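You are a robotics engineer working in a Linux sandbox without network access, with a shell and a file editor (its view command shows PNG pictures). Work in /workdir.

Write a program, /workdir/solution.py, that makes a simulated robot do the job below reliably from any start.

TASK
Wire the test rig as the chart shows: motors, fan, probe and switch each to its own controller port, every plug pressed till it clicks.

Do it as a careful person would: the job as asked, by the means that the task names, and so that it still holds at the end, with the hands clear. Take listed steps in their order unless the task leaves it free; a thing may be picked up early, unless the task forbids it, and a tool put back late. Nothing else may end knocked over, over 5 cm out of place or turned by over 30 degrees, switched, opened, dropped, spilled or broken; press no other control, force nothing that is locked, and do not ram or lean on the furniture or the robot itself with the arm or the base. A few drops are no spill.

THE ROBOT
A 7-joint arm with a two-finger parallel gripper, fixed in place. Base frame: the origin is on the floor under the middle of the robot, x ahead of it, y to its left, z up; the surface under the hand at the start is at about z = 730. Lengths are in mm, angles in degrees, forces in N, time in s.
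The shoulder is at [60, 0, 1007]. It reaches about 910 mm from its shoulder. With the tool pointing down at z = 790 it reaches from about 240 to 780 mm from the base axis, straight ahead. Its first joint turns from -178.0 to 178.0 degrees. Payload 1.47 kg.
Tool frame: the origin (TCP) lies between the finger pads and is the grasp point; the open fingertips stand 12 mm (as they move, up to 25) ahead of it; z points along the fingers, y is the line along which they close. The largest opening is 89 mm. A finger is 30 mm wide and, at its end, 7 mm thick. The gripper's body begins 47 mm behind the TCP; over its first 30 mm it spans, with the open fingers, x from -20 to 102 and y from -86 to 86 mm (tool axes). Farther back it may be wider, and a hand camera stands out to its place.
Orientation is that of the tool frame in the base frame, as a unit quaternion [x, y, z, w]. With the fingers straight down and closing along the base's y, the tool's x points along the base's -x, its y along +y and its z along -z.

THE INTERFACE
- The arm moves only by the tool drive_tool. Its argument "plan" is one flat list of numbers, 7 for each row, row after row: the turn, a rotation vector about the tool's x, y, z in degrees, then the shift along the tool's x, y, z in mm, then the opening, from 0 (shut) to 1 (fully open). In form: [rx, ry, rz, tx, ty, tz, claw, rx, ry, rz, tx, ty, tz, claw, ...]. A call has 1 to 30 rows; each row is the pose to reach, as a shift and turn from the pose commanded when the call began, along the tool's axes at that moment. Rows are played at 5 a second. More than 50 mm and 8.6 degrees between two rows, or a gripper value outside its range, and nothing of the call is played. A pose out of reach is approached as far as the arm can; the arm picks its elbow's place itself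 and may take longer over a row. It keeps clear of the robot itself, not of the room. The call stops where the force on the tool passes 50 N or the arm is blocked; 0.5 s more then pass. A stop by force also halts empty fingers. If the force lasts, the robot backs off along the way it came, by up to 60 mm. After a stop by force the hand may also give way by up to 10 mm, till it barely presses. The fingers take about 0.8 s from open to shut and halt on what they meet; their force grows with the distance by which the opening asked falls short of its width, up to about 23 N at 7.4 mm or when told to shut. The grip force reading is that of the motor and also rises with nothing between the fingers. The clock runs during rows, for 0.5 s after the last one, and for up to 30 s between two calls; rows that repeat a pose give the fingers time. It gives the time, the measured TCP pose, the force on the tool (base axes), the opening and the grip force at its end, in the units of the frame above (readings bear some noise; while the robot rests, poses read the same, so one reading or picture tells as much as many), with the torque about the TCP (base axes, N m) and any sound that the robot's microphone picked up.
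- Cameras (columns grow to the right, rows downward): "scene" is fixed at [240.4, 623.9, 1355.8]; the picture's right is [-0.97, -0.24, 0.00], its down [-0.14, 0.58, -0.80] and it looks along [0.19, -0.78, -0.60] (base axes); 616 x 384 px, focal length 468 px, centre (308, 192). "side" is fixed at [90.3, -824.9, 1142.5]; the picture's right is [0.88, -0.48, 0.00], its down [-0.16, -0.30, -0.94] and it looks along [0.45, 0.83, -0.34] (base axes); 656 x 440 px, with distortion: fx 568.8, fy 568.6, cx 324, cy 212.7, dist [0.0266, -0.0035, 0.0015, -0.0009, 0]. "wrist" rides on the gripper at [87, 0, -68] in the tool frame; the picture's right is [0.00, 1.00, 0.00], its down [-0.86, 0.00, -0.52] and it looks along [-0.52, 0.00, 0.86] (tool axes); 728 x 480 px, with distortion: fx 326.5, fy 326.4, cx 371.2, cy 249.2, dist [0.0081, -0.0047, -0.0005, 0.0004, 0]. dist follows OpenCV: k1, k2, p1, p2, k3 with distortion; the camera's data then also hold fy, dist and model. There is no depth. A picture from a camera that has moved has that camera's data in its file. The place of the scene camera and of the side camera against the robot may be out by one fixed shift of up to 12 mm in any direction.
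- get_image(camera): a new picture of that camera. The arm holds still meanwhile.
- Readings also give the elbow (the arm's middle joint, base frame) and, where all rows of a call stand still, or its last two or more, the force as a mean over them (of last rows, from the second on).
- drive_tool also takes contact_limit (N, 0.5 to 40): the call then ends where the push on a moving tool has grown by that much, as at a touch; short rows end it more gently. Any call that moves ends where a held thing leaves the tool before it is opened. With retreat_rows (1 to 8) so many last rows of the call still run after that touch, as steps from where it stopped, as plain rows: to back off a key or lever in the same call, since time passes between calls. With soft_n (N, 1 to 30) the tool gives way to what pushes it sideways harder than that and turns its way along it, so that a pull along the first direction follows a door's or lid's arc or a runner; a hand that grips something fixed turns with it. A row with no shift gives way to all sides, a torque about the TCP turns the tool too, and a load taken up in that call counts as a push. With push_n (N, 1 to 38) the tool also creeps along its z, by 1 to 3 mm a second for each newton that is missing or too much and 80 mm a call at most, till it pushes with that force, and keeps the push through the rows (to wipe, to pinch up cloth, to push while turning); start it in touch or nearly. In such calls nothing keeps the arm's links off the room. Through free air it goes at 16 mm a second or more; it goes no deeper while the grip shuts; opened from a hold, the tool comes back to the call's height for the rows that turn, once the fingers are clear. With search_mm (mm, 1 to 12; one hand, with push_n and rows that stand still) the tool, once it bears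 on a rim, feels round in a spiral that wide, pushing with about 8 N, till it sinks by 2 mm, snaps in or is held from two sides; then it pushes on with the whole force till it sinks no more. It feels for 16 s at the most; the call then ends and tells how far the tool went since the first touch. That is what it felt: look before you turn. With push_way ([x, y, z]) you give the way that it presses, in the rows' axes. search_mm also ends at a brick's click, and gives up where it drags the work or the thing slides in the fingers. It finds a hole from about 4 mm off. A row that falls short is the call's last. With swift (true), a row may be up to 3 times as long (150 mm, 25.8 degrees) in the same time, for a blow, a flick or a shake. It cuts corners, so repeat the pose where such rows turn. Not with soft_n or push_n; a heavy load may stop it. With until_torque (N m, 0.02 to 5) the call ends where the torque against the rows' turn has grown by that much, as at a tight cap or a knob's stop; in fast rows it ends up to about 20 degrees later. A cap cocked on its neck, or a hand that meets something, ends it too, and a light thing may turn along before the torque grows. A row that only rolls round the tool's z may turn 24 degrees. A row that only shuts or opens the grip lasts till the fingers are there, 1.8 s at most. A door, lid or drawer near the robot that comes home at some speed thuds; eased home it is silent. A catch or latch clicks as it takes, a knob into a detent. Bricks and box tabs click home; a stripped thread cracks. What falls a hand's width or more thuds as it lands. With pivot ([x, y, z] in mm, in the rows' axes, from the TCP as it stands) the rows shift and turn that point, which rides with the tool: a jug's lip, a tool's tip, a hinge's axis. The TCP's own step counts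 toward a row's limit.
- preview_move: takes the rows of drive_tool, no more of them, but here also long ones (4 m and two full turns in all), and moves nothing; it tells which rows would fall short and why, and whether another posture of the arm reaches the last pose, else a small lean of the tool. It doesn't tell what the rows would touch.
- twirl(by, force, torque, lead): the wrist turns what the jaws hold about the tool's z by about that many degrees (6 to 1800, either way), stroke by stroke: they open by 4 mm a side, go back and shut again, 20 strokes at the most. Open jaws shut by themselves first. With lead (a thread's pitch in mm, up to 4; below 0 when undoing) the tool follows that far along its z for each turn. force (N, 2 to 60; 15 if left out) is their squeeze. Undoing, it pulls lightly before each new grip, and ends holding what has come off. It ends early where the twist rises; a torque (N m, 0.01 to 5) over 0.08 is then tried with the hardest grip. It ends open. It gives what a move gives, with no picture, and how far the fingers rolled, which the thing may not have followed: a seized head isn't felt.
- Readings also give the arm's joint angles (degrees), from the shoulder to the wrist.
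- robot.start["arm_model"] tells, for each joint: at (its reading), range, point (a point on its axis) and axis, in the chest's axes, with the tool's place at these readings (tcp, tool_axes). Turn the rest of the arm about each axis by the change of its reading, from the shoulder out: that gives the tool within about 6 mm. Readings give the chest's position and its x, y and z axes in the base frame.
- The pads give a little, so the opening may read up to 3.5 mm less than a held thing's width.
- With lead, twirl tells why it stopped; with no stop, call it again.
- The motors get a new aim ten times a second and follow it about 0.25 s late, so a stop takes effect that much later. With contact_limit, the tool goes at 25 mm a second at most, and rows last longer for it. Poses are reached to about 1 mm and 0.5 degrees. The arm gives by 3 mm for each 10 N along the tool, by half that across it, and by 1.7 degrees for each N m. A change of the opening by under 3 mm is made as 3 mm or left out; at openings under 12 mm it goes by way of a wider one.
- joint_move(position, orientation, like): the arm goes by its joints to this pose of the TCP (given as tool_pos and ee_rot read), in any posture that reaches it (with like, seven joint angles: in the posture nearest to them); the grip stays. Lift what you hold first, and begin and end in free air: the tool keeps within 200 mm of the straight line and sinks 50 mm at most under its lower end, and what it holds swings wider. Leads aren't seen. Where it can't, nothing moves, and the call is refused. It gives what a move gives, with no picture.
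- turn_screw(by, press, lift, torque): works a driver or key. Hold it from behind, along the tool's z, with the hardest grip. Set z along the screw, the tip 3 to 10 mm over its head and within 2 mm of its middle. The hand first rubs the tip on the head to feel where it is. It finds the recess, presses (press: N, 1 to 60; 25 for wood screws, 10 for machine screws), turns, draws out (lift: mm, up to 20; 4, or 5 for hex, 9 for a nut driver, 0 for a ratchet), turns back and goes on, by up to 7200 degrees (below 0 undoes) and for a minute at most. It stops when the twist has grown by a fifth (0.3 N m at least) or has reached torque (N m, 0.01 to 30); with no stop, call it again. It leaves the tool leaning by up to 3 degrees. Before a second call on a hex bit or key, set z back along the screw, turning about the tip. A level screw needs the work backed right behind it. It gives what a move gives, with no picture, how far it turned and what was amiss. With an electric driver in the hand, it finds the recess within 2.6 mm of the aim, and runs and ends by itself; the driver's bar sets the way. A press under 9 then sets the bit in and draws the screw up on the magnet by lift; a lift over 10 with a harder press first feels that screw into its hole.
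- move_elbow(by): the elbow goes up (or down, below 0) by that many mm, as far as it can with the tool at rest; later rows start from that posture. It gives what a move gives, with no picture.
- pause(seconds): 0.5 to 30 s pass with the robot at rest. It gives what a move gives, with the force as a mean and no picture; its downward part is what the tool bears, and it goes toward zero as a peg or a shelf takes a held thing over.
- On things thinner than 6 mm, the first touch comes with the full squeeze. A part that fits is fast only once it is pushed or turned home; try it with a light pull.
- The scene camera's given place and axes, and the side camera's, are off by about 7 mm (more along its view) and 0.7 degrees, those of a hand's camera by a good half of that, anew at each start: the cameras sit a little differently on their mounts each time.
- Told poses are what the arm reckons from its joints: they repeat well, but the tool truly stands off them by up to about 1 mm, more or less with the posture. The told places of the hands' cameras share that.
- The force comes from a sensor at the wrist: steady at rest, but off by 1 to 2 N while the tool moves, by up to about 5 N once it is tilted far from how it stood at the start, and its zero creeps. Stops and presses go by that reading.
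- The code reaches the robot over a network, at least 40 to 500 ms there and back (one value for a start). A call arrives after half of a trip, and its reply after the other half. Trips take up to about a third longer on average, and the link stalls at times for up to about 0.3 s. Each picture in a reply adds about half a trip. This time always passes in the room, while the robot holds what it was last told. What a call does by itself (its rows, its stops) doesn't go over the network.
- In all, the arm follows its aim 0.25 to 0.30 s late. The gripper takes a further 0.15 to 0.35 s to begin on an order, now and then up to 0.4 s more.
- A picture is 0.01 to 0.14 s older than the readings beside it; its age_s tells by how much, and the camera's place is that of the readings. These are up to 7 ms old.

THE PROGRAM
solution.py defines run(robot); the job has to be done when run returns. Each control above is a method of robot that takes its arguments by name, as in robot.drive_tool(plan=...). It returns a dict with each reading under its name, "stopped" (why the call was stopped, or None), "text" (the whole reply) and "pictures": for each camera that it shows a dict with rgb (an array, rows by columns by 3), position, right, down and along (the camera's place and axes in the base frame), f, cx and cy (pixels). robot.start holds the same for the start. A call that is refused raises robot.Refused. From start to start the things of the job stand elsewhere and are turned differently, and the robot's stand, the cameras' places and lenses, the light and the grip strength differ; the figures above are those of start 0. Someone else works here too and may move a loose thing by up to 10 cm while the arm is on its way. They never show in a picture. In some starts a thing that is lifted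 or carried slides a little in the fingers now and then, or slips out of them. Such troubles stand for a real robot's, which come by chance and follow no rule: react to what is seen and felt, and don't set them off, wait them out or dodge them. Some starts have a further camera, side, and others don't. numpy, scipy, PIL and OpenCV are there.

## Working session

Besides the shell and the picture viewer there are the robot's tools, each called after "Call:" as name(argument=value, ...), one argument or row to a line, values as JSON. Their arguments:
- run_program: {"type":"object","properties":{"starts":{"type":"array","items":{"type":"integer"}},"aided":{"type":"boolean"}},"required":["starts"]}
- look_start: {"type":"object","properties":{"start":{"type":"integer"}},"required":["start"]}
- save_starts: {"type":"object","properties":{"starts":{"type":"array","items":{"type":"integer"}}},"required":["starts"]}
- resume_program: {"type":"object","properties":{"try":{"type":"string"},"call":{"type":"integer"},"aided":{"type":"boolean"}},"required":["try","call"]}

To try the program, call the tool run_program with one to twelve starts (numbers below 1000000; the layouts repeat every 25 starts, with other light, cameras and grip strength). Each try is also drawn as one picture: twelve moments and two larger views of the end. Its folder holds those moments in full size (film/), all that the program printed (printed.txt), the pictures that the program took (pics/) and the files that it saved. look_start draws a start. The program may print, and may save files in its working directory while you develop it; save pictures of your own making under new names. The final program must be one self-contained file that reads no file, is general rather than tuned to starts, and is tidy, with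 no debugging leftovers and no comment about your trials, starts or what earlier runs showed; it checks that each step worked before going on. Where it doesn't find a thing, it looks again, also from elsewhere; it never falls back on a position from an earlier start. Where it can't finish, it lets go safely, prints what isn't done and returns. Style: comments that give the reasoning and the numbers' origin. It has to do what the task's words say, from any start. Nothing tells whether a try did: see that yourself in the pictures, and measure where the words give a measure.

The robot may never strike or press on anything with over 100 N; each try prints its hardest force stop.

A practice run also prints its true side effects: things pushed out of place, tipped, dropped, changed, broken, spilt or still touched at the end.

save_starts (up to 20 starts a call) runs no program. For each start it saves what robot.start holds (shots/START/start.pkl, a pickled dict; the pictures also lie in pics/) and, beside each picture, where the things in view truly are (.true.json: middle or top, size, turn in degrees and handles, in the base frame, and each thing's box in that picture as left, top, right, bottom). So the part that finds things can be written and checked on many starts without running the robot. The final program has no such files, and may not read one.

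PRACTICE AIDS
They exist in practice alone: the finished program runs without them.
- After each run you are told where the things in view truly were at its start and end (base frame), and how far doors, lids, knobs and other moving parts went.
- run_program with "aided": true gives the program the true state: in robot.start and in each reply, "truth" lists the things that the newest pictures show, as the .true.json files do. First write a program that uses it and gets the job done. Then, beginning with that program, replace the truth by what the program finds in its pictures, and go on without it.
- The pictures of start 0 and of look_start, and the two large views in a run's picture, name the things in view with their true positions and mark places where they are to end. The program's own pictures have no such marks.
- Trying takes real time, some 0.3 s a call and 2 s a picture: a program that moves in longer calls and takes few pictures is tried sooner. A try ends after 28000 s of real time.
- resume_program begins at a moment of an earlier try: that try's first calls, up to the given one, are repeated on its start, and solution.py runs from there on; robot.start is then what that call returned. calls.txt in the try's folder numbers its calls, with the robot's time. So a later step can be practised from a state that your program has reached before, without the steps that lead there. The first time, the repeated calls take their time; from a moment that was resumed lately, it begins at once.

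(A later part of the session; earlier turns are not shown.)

Call:
run_program(
  starts=[52,53,56,58,62,66,69,54,59],
)

```text
start 52: the program ran to its end; ended at 538 s after 325 calls; force stops 0; side effects: none; picture: runs/026_start52/film.png
truly, at the start (base frame, mm): black motor lead middle [785.0, 299.0, 732.0]; motor lead plug middle [678.0, 336.0, 735.0], turned -98.0 degrees; motor lead plug middle [672.0, 292.0, 735.0], turned -98.0 degrees; red fan lead middle [366.0, 23.0, 732.0]; fan lead plug middle [367.0, 235.0, 735.0], turned 180.0 degrees; fan lead plug middle [365.0, -188.0, 735.0], turned 0.0 degrees; black motor lead middle [485.0, 23.0, 733.0]; motor lead plug middle [443.0, 230.0, 735.0], turned -171.0 degrees; motor lead plug middle [528.0, -184.0, 735.0], turned 12.0 degrees; blue probe lead middle [497.0, 142.0, 732.0]; probe lead plug middle [462.0, 348.0, 735.0], turned -176.0 degrees; probe lead plug middle [503.0, -62.0, 735.0], turned -14.0 degrees; black motor lead middle [752.0, -155.0, 732.0]; motor lead plug middle [652.0, -129.0, 735.0], turned -98.0 degrees; motor lead plug middle [646.0, -172.0, 735.0], turned -98.0 degrees; yellow switch lead middle [473.0, 163.0, 733.0]
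truly, at the end (base frame, mm): black motor lead middle [785.0, 299.0, 732.0]; motor lead plug middle [678.0, 336.0, 735.0], turned -98.0 degrees; motor lead plug middle [672.0, 292.0, 735.0], turned -98.0 degrees; red fan lead middle [366.0, 23.0, 732.0]; fan lead plug middle [367.0, 235.0, 735.0], turned 180.0 degrees; fan lead plug middle [365.0, -188.0, 735.0], turned 0.0 degrees; black motor lead middle [717.0, 182.0, 811.0]; motor lead plug middle [599.0, 102.0, 778.0], turned -90.0 degrees; motor lead plug middle [720.0, 225.0, 800.0], turned -90.0 degrees; blue probe lead middle [503.0, 125.0, 732.0]; probe lead plug middle [464.0, 332.0, 735.0], turned -170.0 degrees; probe lead plug middle [523.0, -82.0, 735.0], turned -2.0 degrees; black motor lead middle [752.0, -155.0, 732.0]; motor lead plug middle [652.0, -129.0, 735.0], turned -98.0 degrees; motor lead plug middle [646.0, -172.0, 735.0], turned -98.0 degrees; yellow switch lead middle [674.0, -62.0, 784.0]
Not wired: height probe.
Not wired: cooling fan.
Not wired: gantry motor.
Not wired: bed motor.
4 ssss loose 8

start 53: the program ran to its end; ended at 469 s after 291 calls; force stops 0; side effects: none; picture: runs/026_start53/film.png
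truly, at the start (base frame, mm): black motor lead middle [645.0, 229.0, 732.0]; motor lead plug middle [533.0, 244.0, 735.0], turned -86.0 degrees; motor lead plug middle [536.0, 200.0, 735.0], turned -86.0 degrees; red fan lead middle [288.0, -21.0, 732.0]; fan lead plug middle [287.0, 191.0, 735.0], turned -180.0 degrees; fan lead plug middle [290.0, -232.0, 735.0], turned 0.0 degrees; black motor lead middle [372.0, -76.0, 733.0]; motor lead plug middle [351.0, 134.0, 735.0], turned -163.0 degrees; motor lead plug middle [381.0, -287.0, 735.0], turned 3.0 degrees; blue probe lead middle [417.0, -55.0, 732.0]; probe lead plug middle [410.0, 156.0, 735.0], turned -178.0 degrees; probe lead plug middle [424.0, -266.0, 735.0], turned 2.0 degrees; black motor lead middle [612.0, -239.0, 732.0]; motor lead plug middle [499.0, -232.0, 735.0], turned -82.0 degrees; motor lead plug middle [505.0, -275.0, 735.0], turned -82.0 degrees; yellow switch lead middle [371.0, 15.0, 734.0]
truly, at the end (base frame, mm): black motor lead middle [645.0, 229.0, 732.0]; motor lead plug middle [533.0, 244.0, 735.0], turned -86.0 degrees; motor lead plug middle [536.0, 200.0, 735.0], turned -86.0 degrees; red fan lead middle [288.0, -21.0, 732.0]; fan lead plug middle [287.0, 191.0, 735.0], turned -180.0 degrees; fan lead plug middle [290.0, -232.0, 735.0], turned 0.0 degrees; black motor lead middle [372.0, -76.0, 733.0]; motor lead plug middle [355.0, 135.0, 735.0], turned -166.0 degrees; motor lead plug middle [381.0, -287.0, 735.0], turned 3.0 degrees; blue probe lead middle [553.0, -75.0, 774.0]; probe lead plug middle [619.0, -43.0, 772.0], turned -90.0 degrees; probe lead plug middle [498.0, -95.0, 778.0], turned -89.0 degrees; black motor lead middle [612.0, -239.0, 732.0];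 motor lead plug middle [499.0, -232.0, 735.0], turned -82.0 degrees; motor lead plug middle [505.0, -275.0, 735.0], turned -82.0 degrees; yellow switch lead middle [370.0, 17.0, 734.0]
Not wired: end switch.
Not wired: cooling fan.
Not wired: extruder motor.
Not wired: gantry motor.
Not wired: bed motor.
2 ss loose 10

start 56: the program ran to its end; ended at 562 s after 376 calls; force stops 0; side effects: none; picture: runs/026_start56/film.png
truly, at the start (base frame, mm): black motor lead middle [699.0, 249.0, 732.0]; motor lead plug middle [589.0, 277.0, 735.0], turned -93.0 degrees; motor lead plug middle [587.0, 233.0, 735.0], turned -93.0 degrees; red fan lead middle [417.0, 95.0, 733.0]; fan lead plug middle [417.0, 306.0, 735.0], turned 180.0 degrees; fan lead plug middle [413.0, -115.0, 735.0], turned -4.0 degrees; black motor lead middle [422.0, 4.0, 735.0]; motor lead plug middle [426.0, 215.0, 742.0], turned 176.0 degrees; motor lead plug middle [436.0, -207.0, 735.0], turned 6.0 degrees; blue probe lead middle [516.0, -30.0, 732.0]; probe lead plug middle [505.0, 181.0, 735.0], turned -177.0 degrees; probe lead plug middle [527.0, -242.0, 735.0], turned 3.0 degrees; black motor lead middle [772.0, -282.0, 732.0]; motor lead plug middle [684.0, -212.0, 735.0], turned -117.0 degrees; motor lead plug middle [664.0, -251.0, 735.0], turned -117.0 degrees; yellow switch lead middle [432.0, 84.0, 733.0]
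truly, at the end (base frame, mm): black motor lead middle [699.0, 249.0, 732.0]; motor lead plug middle [589.0, 277.0, 735.0], turned -93.0 degrees; motor lead plug middle [587.0, 233.0, 735.0], turned -93.0 degrees; red fan lead middle [417.0, 95.0, 733.0]; fan lead plug middle [417.0, 306.0, 735.0], turned 180.0 degrees; fan lead plug middle [413.0, -116.0, 735.0], turned -4.0 degrees; black motor lead middle [420.0, 4.0, 734.0]; motor lead plug middle [421.0, 215.0, 736.0], turned 176.0 degrees; motor lead plug middle [436.0, -207.0, 735.0], turned 6.0 degrees; blue probe lead middle [512.0, -148.0, 764.0]; probe lead plug middle [427.0, -279.0, 738.0], turned -128.0 degrees; probe lead plug middle [598.0, -45.0, 778.0], turned -89.0 degrees; black motor lead middle [772.0, -282.0, 732.0]; motor lead plug middle [684.0, -212.0, 735.0], turned -117.0 degrees; motor lead plug middle [664.0, -251.0, 735.0], turned -117.0 degrees; yellow switch lead middle [433.0, 84.0, 733.0]
height probe: a plug could not be brought home.
Not wired: height probe.
Not wired: end switch.
Not wired: cooling fan.
Not wired: extruder motor.
Not wired: gantry motor.
Not wired: bed motor.
1 s loose 11

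start 58: the program ran to its end; ended at 428 s after 221 calls; force stops 0; side effects: none; picture: runs/026_start58/film.png
truly, at the start (base frame, mm): black motor lead middle [652.0, 151.0, 732.0]; motor lead plug middle [541.0, 175.0, 735.0], turned -91.0 degrees; motor lead plug middle [540.0, 131.0, 735.0], turned -91.0 degrees; red fan lead middle [357.0, -174.0, 734.0]; fan lead plug middle [414.0, 3.0, 738.0], turned 131.0 degrees; fan lead plug middle [376.0, -377.0, 735.0], turned 1.0 degrees; black motor lead middle [310.0, -7.0, 733.0]; motor lead plug middle [294.0, 203.0, 735.0], turned -178.0 degrees; motor lead plug middle [302.0, -215.0, 735.0], turned -13.0 degrees; blue probe lead middle [413.0, -24.0, 732.0]; probe lead plug middle [414.0, 187.0, 735.0], turned 180.0 degrees; probe lead plug middle [412.0, -236.0, 735.0], turned 0.0 degrees; black motor lead middle [636.0, -338.0, 732.0]; motor lead plug middle [523.0, -326.0, 735.0], turned -84.0 degrees; motor lead plug middle [528.0, -370.0, 735.0], turned -84.0 degrees; yellow switch lead middle [355.0, -128.0, 733.0]
truly, at the end (base frame, mm): black motor lead middle [652.0, 151.0, 732.0]; motor lead plug middle [541.0, 175.0, 735.0], turned -91.0 degrees; motor lead plug middle [540.0, 131.0, 735.0], turned -91.0 degrees; red fan lead middle [331.0, -161.0, 732.0]; fan lead plug middle [274.0, 43.0, 735.0], turned -161.0 degrees; fan lead plug middle [376.0, -366.0, 735.0], turned 10.0 degrees; black motor lead middle [313.0, -8.0, 733.0]; motor lead plug middle [294.0, 203.0, 735.0], turned -177.0 degrees; motor lead plug middle [313.0, -217.0, 735.0], turned -8.0 degrees; blue probe lead middle [342.0, -189.0, 736.0]; probe lead plug middle [386.0, 17.0, 735.0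], turned 168.0 degrees; probe lead plug middle [303.0, -392.0, 738.0], turned -32.0 degrees; black motor lead middle [636.0, -338.0, 732.0]; motor lead plug middle [523.0, -326.0, 735.0], turned -84.0 degrees; motor lead plug middle [528.0, -370.0, 735.0], turned -84.0 degrees; yellow switch lead middle [354.0, -128.0, 733.0]
height probe: a plug could not be brought home.
Not wired: height probe.
Not wired: end switch.
Not wired: cooling fan.
Not wired: extruder motor.
Not wired: gantry motor.
Not wired: bed motor.
0  loose 11

start 62: the program ran to its end; ended at 514 s after 284 calls; force stops 0; side effects: none; picture: runs/026_start62/film.png
truly, at the start (base frame, mm): black motor lead middle [744.0, 237.0, 732.0]; motor lead plug middle [641.0, 279.0, 735.0], turned -107.0 degrees; motor lead plug middle [629.0, 237.0, 735.0], turned -107.0 degrees; red fan lead middle [367.0, -41.0, 733.0]; fan lead plug middle [416.0, 152.0, 735.0], turned 144.0 degrees; fan lead plug middle [378.0, -248.0, 735.0], turned 2.0 degrees; black motor lead middle [350.0, 84.0, 733.0]; motor lead plug middle [336.0, 295.0, 735.0], turned -175.0 degrees; motor lead plug middle [347.0, -126.0, 735.0], turned -6.0 degrees; blue probe lead middle [468.0, 30.0, 732.0]; probe lead plug middle [478.0, 241.0, 735.0], turned 177.0 degrees; probe lead plug middle [458.0, -182.0, 735.0], turned -3.0 degrees; black motor lead middle [682.0, -227.0, 732.0]; motor lead plug middle [583.0, -170.0, 735.0], turned -109.0 degrees; motor lead plug middle [569.0, -212.0, 735.0], turned -109.0 degrees; yellow switch lead middle [440.0, -24.0, 732.0]
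truly, at the end (base frame, mm): black motor lead middle [744.0, 237.0, 732.0]; motor lead plug middle [641.0, 279.0, 735.0], turned -107.0 degrees; motor lead plug middle [629.0, 237.0, 735.0], turned -107.0 degrees; red fan lead middle [367.0, -41.0, 733.0]; fan lead plug middle [416.0, 152.0, 735.0], turned 144.0 degrees; fan lead plug middle [378.0, -248.0, 735.0], turned 2.0 degrees; black motor lead middle [350.0, 84.0, 733.0]; motor lead plug middle [336.0, 295.0, 735.0], turned -175.0 degrees; motor lead plug middle [347.0, -126.0, 735.0], turned -6.0 degrees; blue probe lead middle [610.0, -41.0, 776.0]; probe lead plug middle [669.0, 7.0, 772.0], turned -90.0 degrees; probe lead plug middle [548.0, -45.0, 778.0], turned -89.0 degrees; black motor lead middle [682.0, -227.0, 732.0]; motor lead plug middle [583.0, -170.0, 735.0], turned -109.0 degrees; motor lead plug middle [569.0, -212.0, 735.0], turned -109.0 degrees; yellow switch lead middle [443.0, -22.0, 732.0]
Not wired: end switch.
Not wired: cooling fan.
Not wired: extruder motor.
Not wired: gantry motor.
Not wired: bed motor.
2 ss loose 10

start 66: the program ran to its end; ended at 425 s after 249 calls; force stops 0; side effects: none; picture: runs/026_start66/film.png
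truly, at the start (base frame, mm): black motor lead middle [627.0, 243.0, 732.0]; motor lead plug middle [530.0, 279.0, 735.0], turned -118.0 degrees; motor lead plug middle [510.0, 240.0, 735.0], turned -118.0 degrees; red fan lead middle [241.0, -39.0, 732.0]; fan lead plug middle [221.0, 171.0, 735.0], turned -175.0 degrees; fan lead plug middle [261.0, -250.0, 735.0], turned 5.0 degrees; black motor lead middle [304.0, 92.0, 733.0]; motor lead plug middle [249.0, 295.0, 735.0], turned -167.0 degrees; motor lead plug middle [374.0, -107.0, 735.0], turned 22.0 degrees; blue probe lead middle [335.0, -21.0, 733.0]; probe lead plug middle [363.0, 188.0, 735.0], turned 172.0 degrees; probe lead plug middle [301.0, -229.0, 735.0], turned -9.0 degrees; black motor lead middle [596.0, -195.0, 738.0]; motor lead plug middle [497.0, -178.0, 735.0], turned -58.0 degrees; motor lead plug middle [520.0, -215.0, 735.0], turned -58.0 degrees; yellow switch lead middle [316.0, -39.0, 733.0]
truly, at the end (base frame, mm): black motor lead middle [627.0, 243.0, 732.0]; motor lead plug middle [530.0, 279.0, 735.0], turned -118.0 degrees; motor lead plug middle [510.0, 240.0, 735.0], turned -118.0 degrees; red fan lead middle [241.0, -39.0, 732.0]; fan lead plug middle [221.0, 171.0, 735.0], turned -175.0 degrees; fan lead plug middle [261.0, -250.0, 735.0], turned 5.0 degrees; black motor lead middle [305.0, 95.0, 733.0]; motor lead plug middle [248.0, 299.0, 735.0], turned -167.0 degrees; motor lead plug middle [378.0, -103.0, 735.0], turned 24.0 degrees; blue probe lead middle [350.0, -38.0, 732.0]; probe lead plug middle [360.0, 171.0, 735.0], turned 174.0 degrees; probe lead plug middle [366.0, -249.0, 735.0], turned 7.0 degrees; black motor lead middle [358.0, 86.0, 739.0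]; motor lead plug middle [294.0, 274.0, 735.0], turned -150.0 degrees; motor lead plug middle [357.0, -96.0, 738.0], turned 42.0 degrees; yellow switch lead middle [567.0, -42.0, 843.0]
extruder motor: a plug could not be brought home.
Not wired: height probe.
Not wired: cooling fan.
Not wired: extruder motor.
Not wired: gantry motor.
Not wired: bed motor.
2 ss loose 9

start 69: the program ran to its end; ended at 438 s after 242 calls; force stops 0; side effects: none; picture: runs/026_start69/film.png
truly, at the start (base frame, mm): black motor lead middle [607.0, 162.0, 732.0]; motor lead plug middle [496.0, 187.0, 735.0], turned -91.0 degrees; motor lead plug middle [495.0, 143.0, 735.0], turned -91.0 degrees; red fan lead middle [274.0, -66.0, 732.0]; fan lead plug middle [267.0, 146.0, 735.0], turned -178.0 degrees; fan lead plug middle [281.0, -277.0, 735.0], turned 2.0 degrees; black motor lead middle [299.0, -123.0, 732.0]; motor lead plug middle [300.0, 88.0, 735.0], turned 180.0 degrees; motor lead plug middle [298.0, -335.0, 735.0], turned 0.0 degrees; blue probe lead middle [402.0, -108.0, 735.0]; probe lead plug middle [473.0, 84.0, 747.0], turned 148.0 degrees; probe lead plug middle [389.0, -317.0, 735.0], turned 6.0 degrees; black motor lead middle [590.0, -341.0, 732.0]; motor lead plug middle [483.0, -305.0, 735.0], turned -97.0 degrees; motor lead plug middle [477.0, -349.0, 735.0], turned -97.0 degrees; yellow switch lead middle [397.0, 7.0, 733.0]
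truly, at the end (base frame, mm): black motor lead middle [607.0, 162.0, 732.0]; motor lead plug middle [496.0, 187.0, 735.0], turned -91.0 degrees; motor lead plug middle [495.0, 143.0, 735.0], turned -91.0 degrees; red fan lead middle [274.0, -66.0, 732.0]; fan lead plug middle [267.0, 146.0, 735.0], turned -178.0 degrees; fan lead plug middle [281.0, -277.0, 735.0], turned 2.0 degrees; black motor lead middle [299.0, -123.0, 732.0]; motor lead plug middle [300.0, 88.0, 735.0], turned 180.0 degrees; motor lead plug middle [298.0, -335.0, 735.0], turned 0.0 degrees; blue probe lead middle [474.0, -21.0, 781.0]; probe lead plug middle [351.0, 123.0, 735.0], turned -138.0 degrees; probe lead plug middle [498.0, -145.0, 778.0], turned -90.0 degrees; black motor lead middle [590.0, -341.0, 732.0]; motor lead plug middle [483.0, -305.0, 735.0], turned -97.0 degrees; motor lead plug middle [477.0, -349.0, 735.0], turned -97.0 degrees; yellow switch lead middle [575.0, -210.0, 785.0]
height probe: a plug could not be brought home.
Not wired: height probe.
Not wired: cooling fan.
Not wired: extruder motor.
Not wired: gantry motor.
Not wired: bed motor.
3 sss loose 9

start 54: the program ran to its end; ended at 420 s after 269 calls; force stops 0; side effects: none; picture: runs/026_start54/film.png
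truly, at the start (base frame, mm): black motor lead middle [632.0, 277.0, 732.0]; motor lead plug middle [522.0, 305.0, 735.0], turned -93.0 degrees; motor lead plug middle [520.0, 261.0, 735.0], turned -93.0 degrees; red fan lead middle [335.0, -12.0, 732.0]; fan lead plug middle [332.0, 200.0, 735.0], turned -179.0 degrees; fan lead plug middle [339.0, -223.0, 735.0], turned 1.0 degrees; black motor lead middle [383.0, 10.0, 732.0]; motor lead plug middle [384.0, 221.0, 735.0], turned 180.0 degrees; motor lead plug middle [382.0, -202.0, 735.0], turned 0.0 degrees; blue probe lead middle [440.0, -16.0, 732.0]; probe lead plug middle [462.0, 195.0, 735.0], turned 174.0 degrees; probe lead plug middle [418.0, -226.0, 735.0], turned -6.0 degrees; black motor lead middle [621.0, -215.0, 732.0]; motor lead plug middle [510.0, -193.0, 735.0], turned -90.0 degrees; motor lead plug middle [510.0, -237.0, 735.0], turned -90.0 degrees; yellow switch lead middle [416.0, 67.0, 732.0]
truly, at the end (base frame, mm): black motor lead middle [632.0, 277.0, 732.0]; motor lead plug middle [522.0, 305.0, 735.0], turned -93.0 degrees; motor lead plug middle [520.0, 261.0, 735.0], turned -93.0 degrees; red fan lead middle [335.0, -12.0, 732.0]; fan lead plug middle [332.0, 200.0, 735.0], turned -179.0 degrees; fan lead plug middle [339.0, -223.0, 735.0], turned 1.0 degrees; black motor lead middle [383.0, 10.0, 732.0]; motor lead plug middle [384.0, 221.0, 735.0], turned 180.0 degrees; motor lead plug middle [382.0, -202.0, 735.0], turned 0.0 degrees; blue probe lead middle [451.0, -99.0, 733.0]; probe lead plug middle [437.0, 110.0, 735.0], turned 180.0 degrees; probe lead plug middle [478.0, -308.0, 735.0], turned 2.0 degrees; black motor lead middle [621.0, -215.0, 732.0]; motor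 lead plug middle [510.0, -193.0, 735.0], turned -90.0 degrees; motor lead plug middle [510.0, -237.0, 735.0], turned -90.0 degrees; yellow switch lead middle [416.0, 67.0, 732.0]
height probe: a plug could not be brought home.
Not wired: height probe.
Not wired: end switch.
Not wired: cooling fan.
Not wired: extruder motor.
Not wired: gantry motor.
Not wired: bed motor.
0  loose 11

start 59: the program ran to its end; ended at 414 s after 228 calls; force stops 0; side effects: none; picture: runs/026_start59/film.png
truly, at the start (base frame, mm): black motor lead middle [750.0, 236.0, 732.0]; motor lead plug middle [637.0, 241.0, 735.0], turned -81.0 degrees; motor lead plug middle [643.0, 197.0, 735.0], turned -81.0 degrees; red fan lead middle [392.0, 43.0, 732.0]; fan lead plug middle [387.0, 255.0, 735.0], turned -179.0 degrees; fan lead plug middle [396.0, -168.0, 735.0], turned 1.0 degrees; black motor lead middle [435.0, -111.0, 732.0]; motor lead plug middle [416.0, 100.0, 735.0], turned -175.0 degrees; motor lead plug middle [453.0, -322.0, 735.0], turned 5.0 degrees; blue probe lead middle [523.0, 21.0, 732.0]; probe lead plug middle [528.0, 233.0, 735.0], turned 179.0 degrees; probe lead plug middle [518.0, -190.0, 735.0], turned -1.0 degrees; black motor lead middle [734.0, -224.0, 732.0]; motor lead plug middle [619.0, -240.0, 735.0], turned -62.0 degrees; motor lead plug middle [640.0, -279.0, 735.0], turned -62.0 degrees; yellow switch lead middle [476.0, -1.0, 732.0]
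truly, at the end (base frame, mm): black motor lead middle [750.0, 236.0, 732.0]; motor lead plug middle [637.0, 241.0, 735.0], turned -81.0 degrees; motor lead plug middle [643.0, 197.0, 735.0], turned -81.0 degrees; red fan lead middle [392.0, 43.0, 732.0]; fan lead plug middle [387.0, 255.0, 735.0], turned -179.0 degrees; fan lead plug middle [396.0, -168.0, 735.0], turned 1.0 degrees; black motor lead middle [435.0, -111.0, 732.0]; motor lead plug middle [416.0, 100.0, 735.0], turned -175.0 degrees; motor lead plug middle [453.0, -322.0, 735.0], turned 5.0 degrees; blue probe lead middle [492.0, -169.0, 763.0]; probe lead plug middle [396.0, -331.0, 739.0], turned -40.0 degrees; probe lead plug middle [598.0, -95.0, 777.0], turned -90.0 degrees; black motor lead middle [734.0, -224.0, 732.0]; motor lead plug middle [619.0, -240.0, 735.0], turned -62.0 degrees; motor lead plug middle [640.0, -279.0, 735.0], turned -62.0 degrees; yellow switch lead middle [477.0, 1.0, 732.0]
height probe: a plug could not be brought home.
Not wired: height probe.
Not wired: end switch.
Not wired: cooling fan.
Not wired: extruder motor.
Not wired: gantry motor.
Not wired: bed motor.
1 s loose 11
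```

```bash
cd /workdir; for s in 52 53 56 58 62 66 69 54 59; do echo "$s: $(python ev.py 26 $s)"; grep -h OVER runs/026_start$s/log.txt | sed -E "s/\('(...)[a-z]*', [0-9]+\), \('(...)[a-z]*', [0-9]+\)/\1>\2/g; s/[][]//g" | tr '\n' ' '; echo; done
```

```text
52: 37 p11 UNWEAVE blue [np.float64(-2.4), np.float64(-0.4)] | 50 p14 LAY blu y-104 d1 r2 [-95 -147 5] -> -91 [-75 -165 5] | EXTRUDER | 114 p24 PICK bla y101 d1 [-155 148 4] port | OK | 216 p36 PICK bla y-82 d-1 [-106 -290 4] dev | OK | END | 323 p48 PICK yel y-102 d-1 [-184 -125 4] port | OK | 422 p60 PICK yel y122 d1 r1 [-48 265 4] dev | OK
OVER blu>bla, bla>yel, yel>blu OVER bla>yel, yel>blu OVER yel>blu 
53: HEIGHT | 47 p14 PICK blu y-88 d1 [-73 -251 3] port | 80 p17 !! blue did not go in | 97 p20 LAY blu y-89 d8 [-75 -252 5] along 3 op 30 -> -116 [-166 -242 5] | 138 p25 PICK blu y-117 d11 [-166 -242 5] port | 161 p27  BED gap 0.2 force 10 open 13.9 -> 13.9 | OK | 238 p37 LAY blu y110 d1 [-103 187 4] -> -128 [-185 -318 5] | 305 p42 PICK blu y-129 d4 r2 [-185 -321 4] dev | 337 p45 !! blue did not go in | 354 p48 PICK blu y-130 d32 r3 [-185 -321 8] dev | 380 p50  BED gap 0.8 force 12 open 13.9 -> 13.9 | 396 p51  BED gap 0.4 force 14 open 13.9 -> 13.9 | OK
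OVER yel>bla, yel>bla, bla>yel 
56: 36 p11 SEEN 0 aaaaaaddlluuu 0 | HEIGHT | 48 p14 !! blue does not show from near | 77 p22 PICK blu y-87 d1 r-2 [-70 -276 5] port | 110 p25 !! blue did not go in | 126 p28 LAY blu y-88 d6 [-71 -276 5] along 3 op 30 -> -103 [-128 -292 5] | 172 p33 PICK blu y-105 d5 r-1 [-128 -292 4] port | 200 p35  BED gap 0.0 force 23 open 14.0 -> 14.0 | OK | 273 p45 LAY blu y125 d5 r2 [-126 169 4] -> -128 [-185 -318 5] | 341 p50 PICK blu y-129 d-3 [-186 -320 4] dev | 374 p53 !! blue did not go in | 390 p56 PICK blu y-131 d25 r1 [-186 -319 7] dev | 416 p58  BED gap 0.0 force 13 open 14.0 -> 14.0 | 432 p59  BED gap 0.5 force 21 open 14.0 -> 14.0 | 534 p61  insertion False (1.2, 0) 3 | 552 p61 !! blue did not go in
OVER bla>yel, bla>red, red>bla 
58: 44 p11 UNWEAVE red [np.float64(-16.5), np.float64(-15.9), np.float64(-13.7)] | 59 p14 LAY red y41 d3 r1 [-85 67 7] -> 112 [-231 107 5] | HEIGHT | 136 p24 LAY blu y-90 d1 [-85 -176 4] -> -117 [-206 -217 5] | 186 p29 PICK blu y-118 d1 [-196 -211 4] port | 246 p33  insertion False (-0.3, 0) 0 | 264 p33 !! blue did not go in | 281 p36 PICK blu y-134 d24 r-6 [-188 -209 7] port | 313 p38  BED gap -0.2 force 19 open 13.9 -> 13.9 | 349 p40  insertion False (-0.3, 0) 0 | 365 p40 !! blue did not go in | 382 p43 LAY blu y-138 d25 r-5 [-182 -209 8] along -12 op 30 -> -121 [-205 -343 5]
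OVER red>bla, bla>red, red>yel, yel>red, red>blu OVER yel>red, bla>red 
62: HEIGHT | 55 p14 PICK blu y-93 d1 r-1 [-90 -216 4] port | 71 p16 !! something lies under fingers beside blue | 85 p19 LAY blu y-92 d1 r-2 [-90 -216 4] along 3 op 30 -> -88 [-70 -317 5] | 132 p24 PICK blu y-89 d1 r-1 [-71 -317 4] port | OK | 244 p36 LAY blu y106 d6 r2 [-93 140 5] along -12 op 30 -> -122 [-165 -343 5] | 316 p41 PICK blu y-123 d8 [-169 -346 5] dev | 348 p43  BED gap 0.2 force 21 open 14.0 -> 14.0 | 365 p44 !! blue did not go in | 382 p47 PICK blu y-125 d26 r-4 [-170 -349 8] dev | 411 p49  BED gap 0.8 force 9 open 14.0 -> 14.0 | 430 p50  BED gap -0.1 force 16 open 14.0 -> 14.0 | OK
OVER bla>red, red>bla 
66: 34 p11 UNWEAVE blue [np.float64(-5.8), np.float64(-2.6), np.float64(-0.2)] | 48 p14 LAY blu y-100 d-1 [-147 -264 3] -> -83 [-82 -282 5] | END | 110 p24 PICK yel y87 d2 r-1 [-136 134 4] port | OK | 196 p36 PICK yel y-145 d8 r34 [-136 -277 9] dev | 225 p38  BED gap 0.8 force 16 open 14.8 -> 14.0 | OK | EXTRUDER | 303 p48 LAY bla y-149 d-3 r1 [50 -212 3] -> 100 [-128 102 5] | 384 p58 LAY bla y127 d3 r-1 [-143 92 3] -> 111 [-147 242 5]
OVER yel>bla, bla>blu, blu>yel OVER yel>bla, bla>blu OVER bla>blu 
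69: 41 p11 UNWEAVE blue [np.float64(-8.8), np.float64(-8.8), np.float64(-8.6)] | 55 p14 LAY blu y59 r-2 [-24 148 16] -> 104 [-151 183 5] | END | 129 p24 PICK yel y-109 d3 r1 [-145 -131 4] port | OK | 232 p36 PICK yel y126 d5 r1 [-88 258 5] dev | OK | HEIGHT | 340 p48 PICK blu y-87 d1 r-1 [-110 -225 4] port | OK
OVER blu>yel, yel>blu OVER yel>blu OVER  
54: HEIGHT | 52 p14 PICK blu y-96 d1 r-1 [-129 -260 3] port | 86 p17 !! blue did not go in | 106 p20 LAY blu y-98 d7 r-1 [-134 -260 5] along 3 op 30 -> -103 [-168 -317 5] | 149 p25 PICK blu y-105 d5 [-166 -317 4] port | 269 p29  insertion False (-4.8, 0) 1 | 284 p29 !! blue did not go in | 301 p32 LAY blu y-108 d2 [-167 -320 4] along 3 op 30 -> -128 [-165 -318 5] | 341 p37 LAY blu y-128 d1 [-165 -318 4] along 3 op 30 -> -108 [-167 -317 5] | 382 p42 LAY blu y-114 d3 r-1 [-166 -318 4] along -15 op 30 -> -85 [-70 -342 5]
OVER  
59: HEIGHT | 54 p14 LAY blu y-91 d-1 r2 [-80 -174 5] -> -115 [-186 -217 5] | 99 p19 PICK blu y-116 r1 [-187 -217 3] port | 134 p22 !! blue did not go in | 149 p25 LAY blu y-117 d8 r3 [-186 -217 5] along 3 op 30 -> -111 [-207 -317 5] | 194 p30 PICK blu y-114 d10 r2 [-207 -317 5] port | 220 p32  BED gap 0.2 force 9 open 14.1 -> 14.1 | OK | 300 p42 LAY blu y115 d2 r-1 [-112 136 4] -> -131 [-204 -318 5] | 367 p47 PICK blu y-130 d3 r3 [-205 -318 4] dev | 403 p50 !! blue did not go in
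OVER  
```

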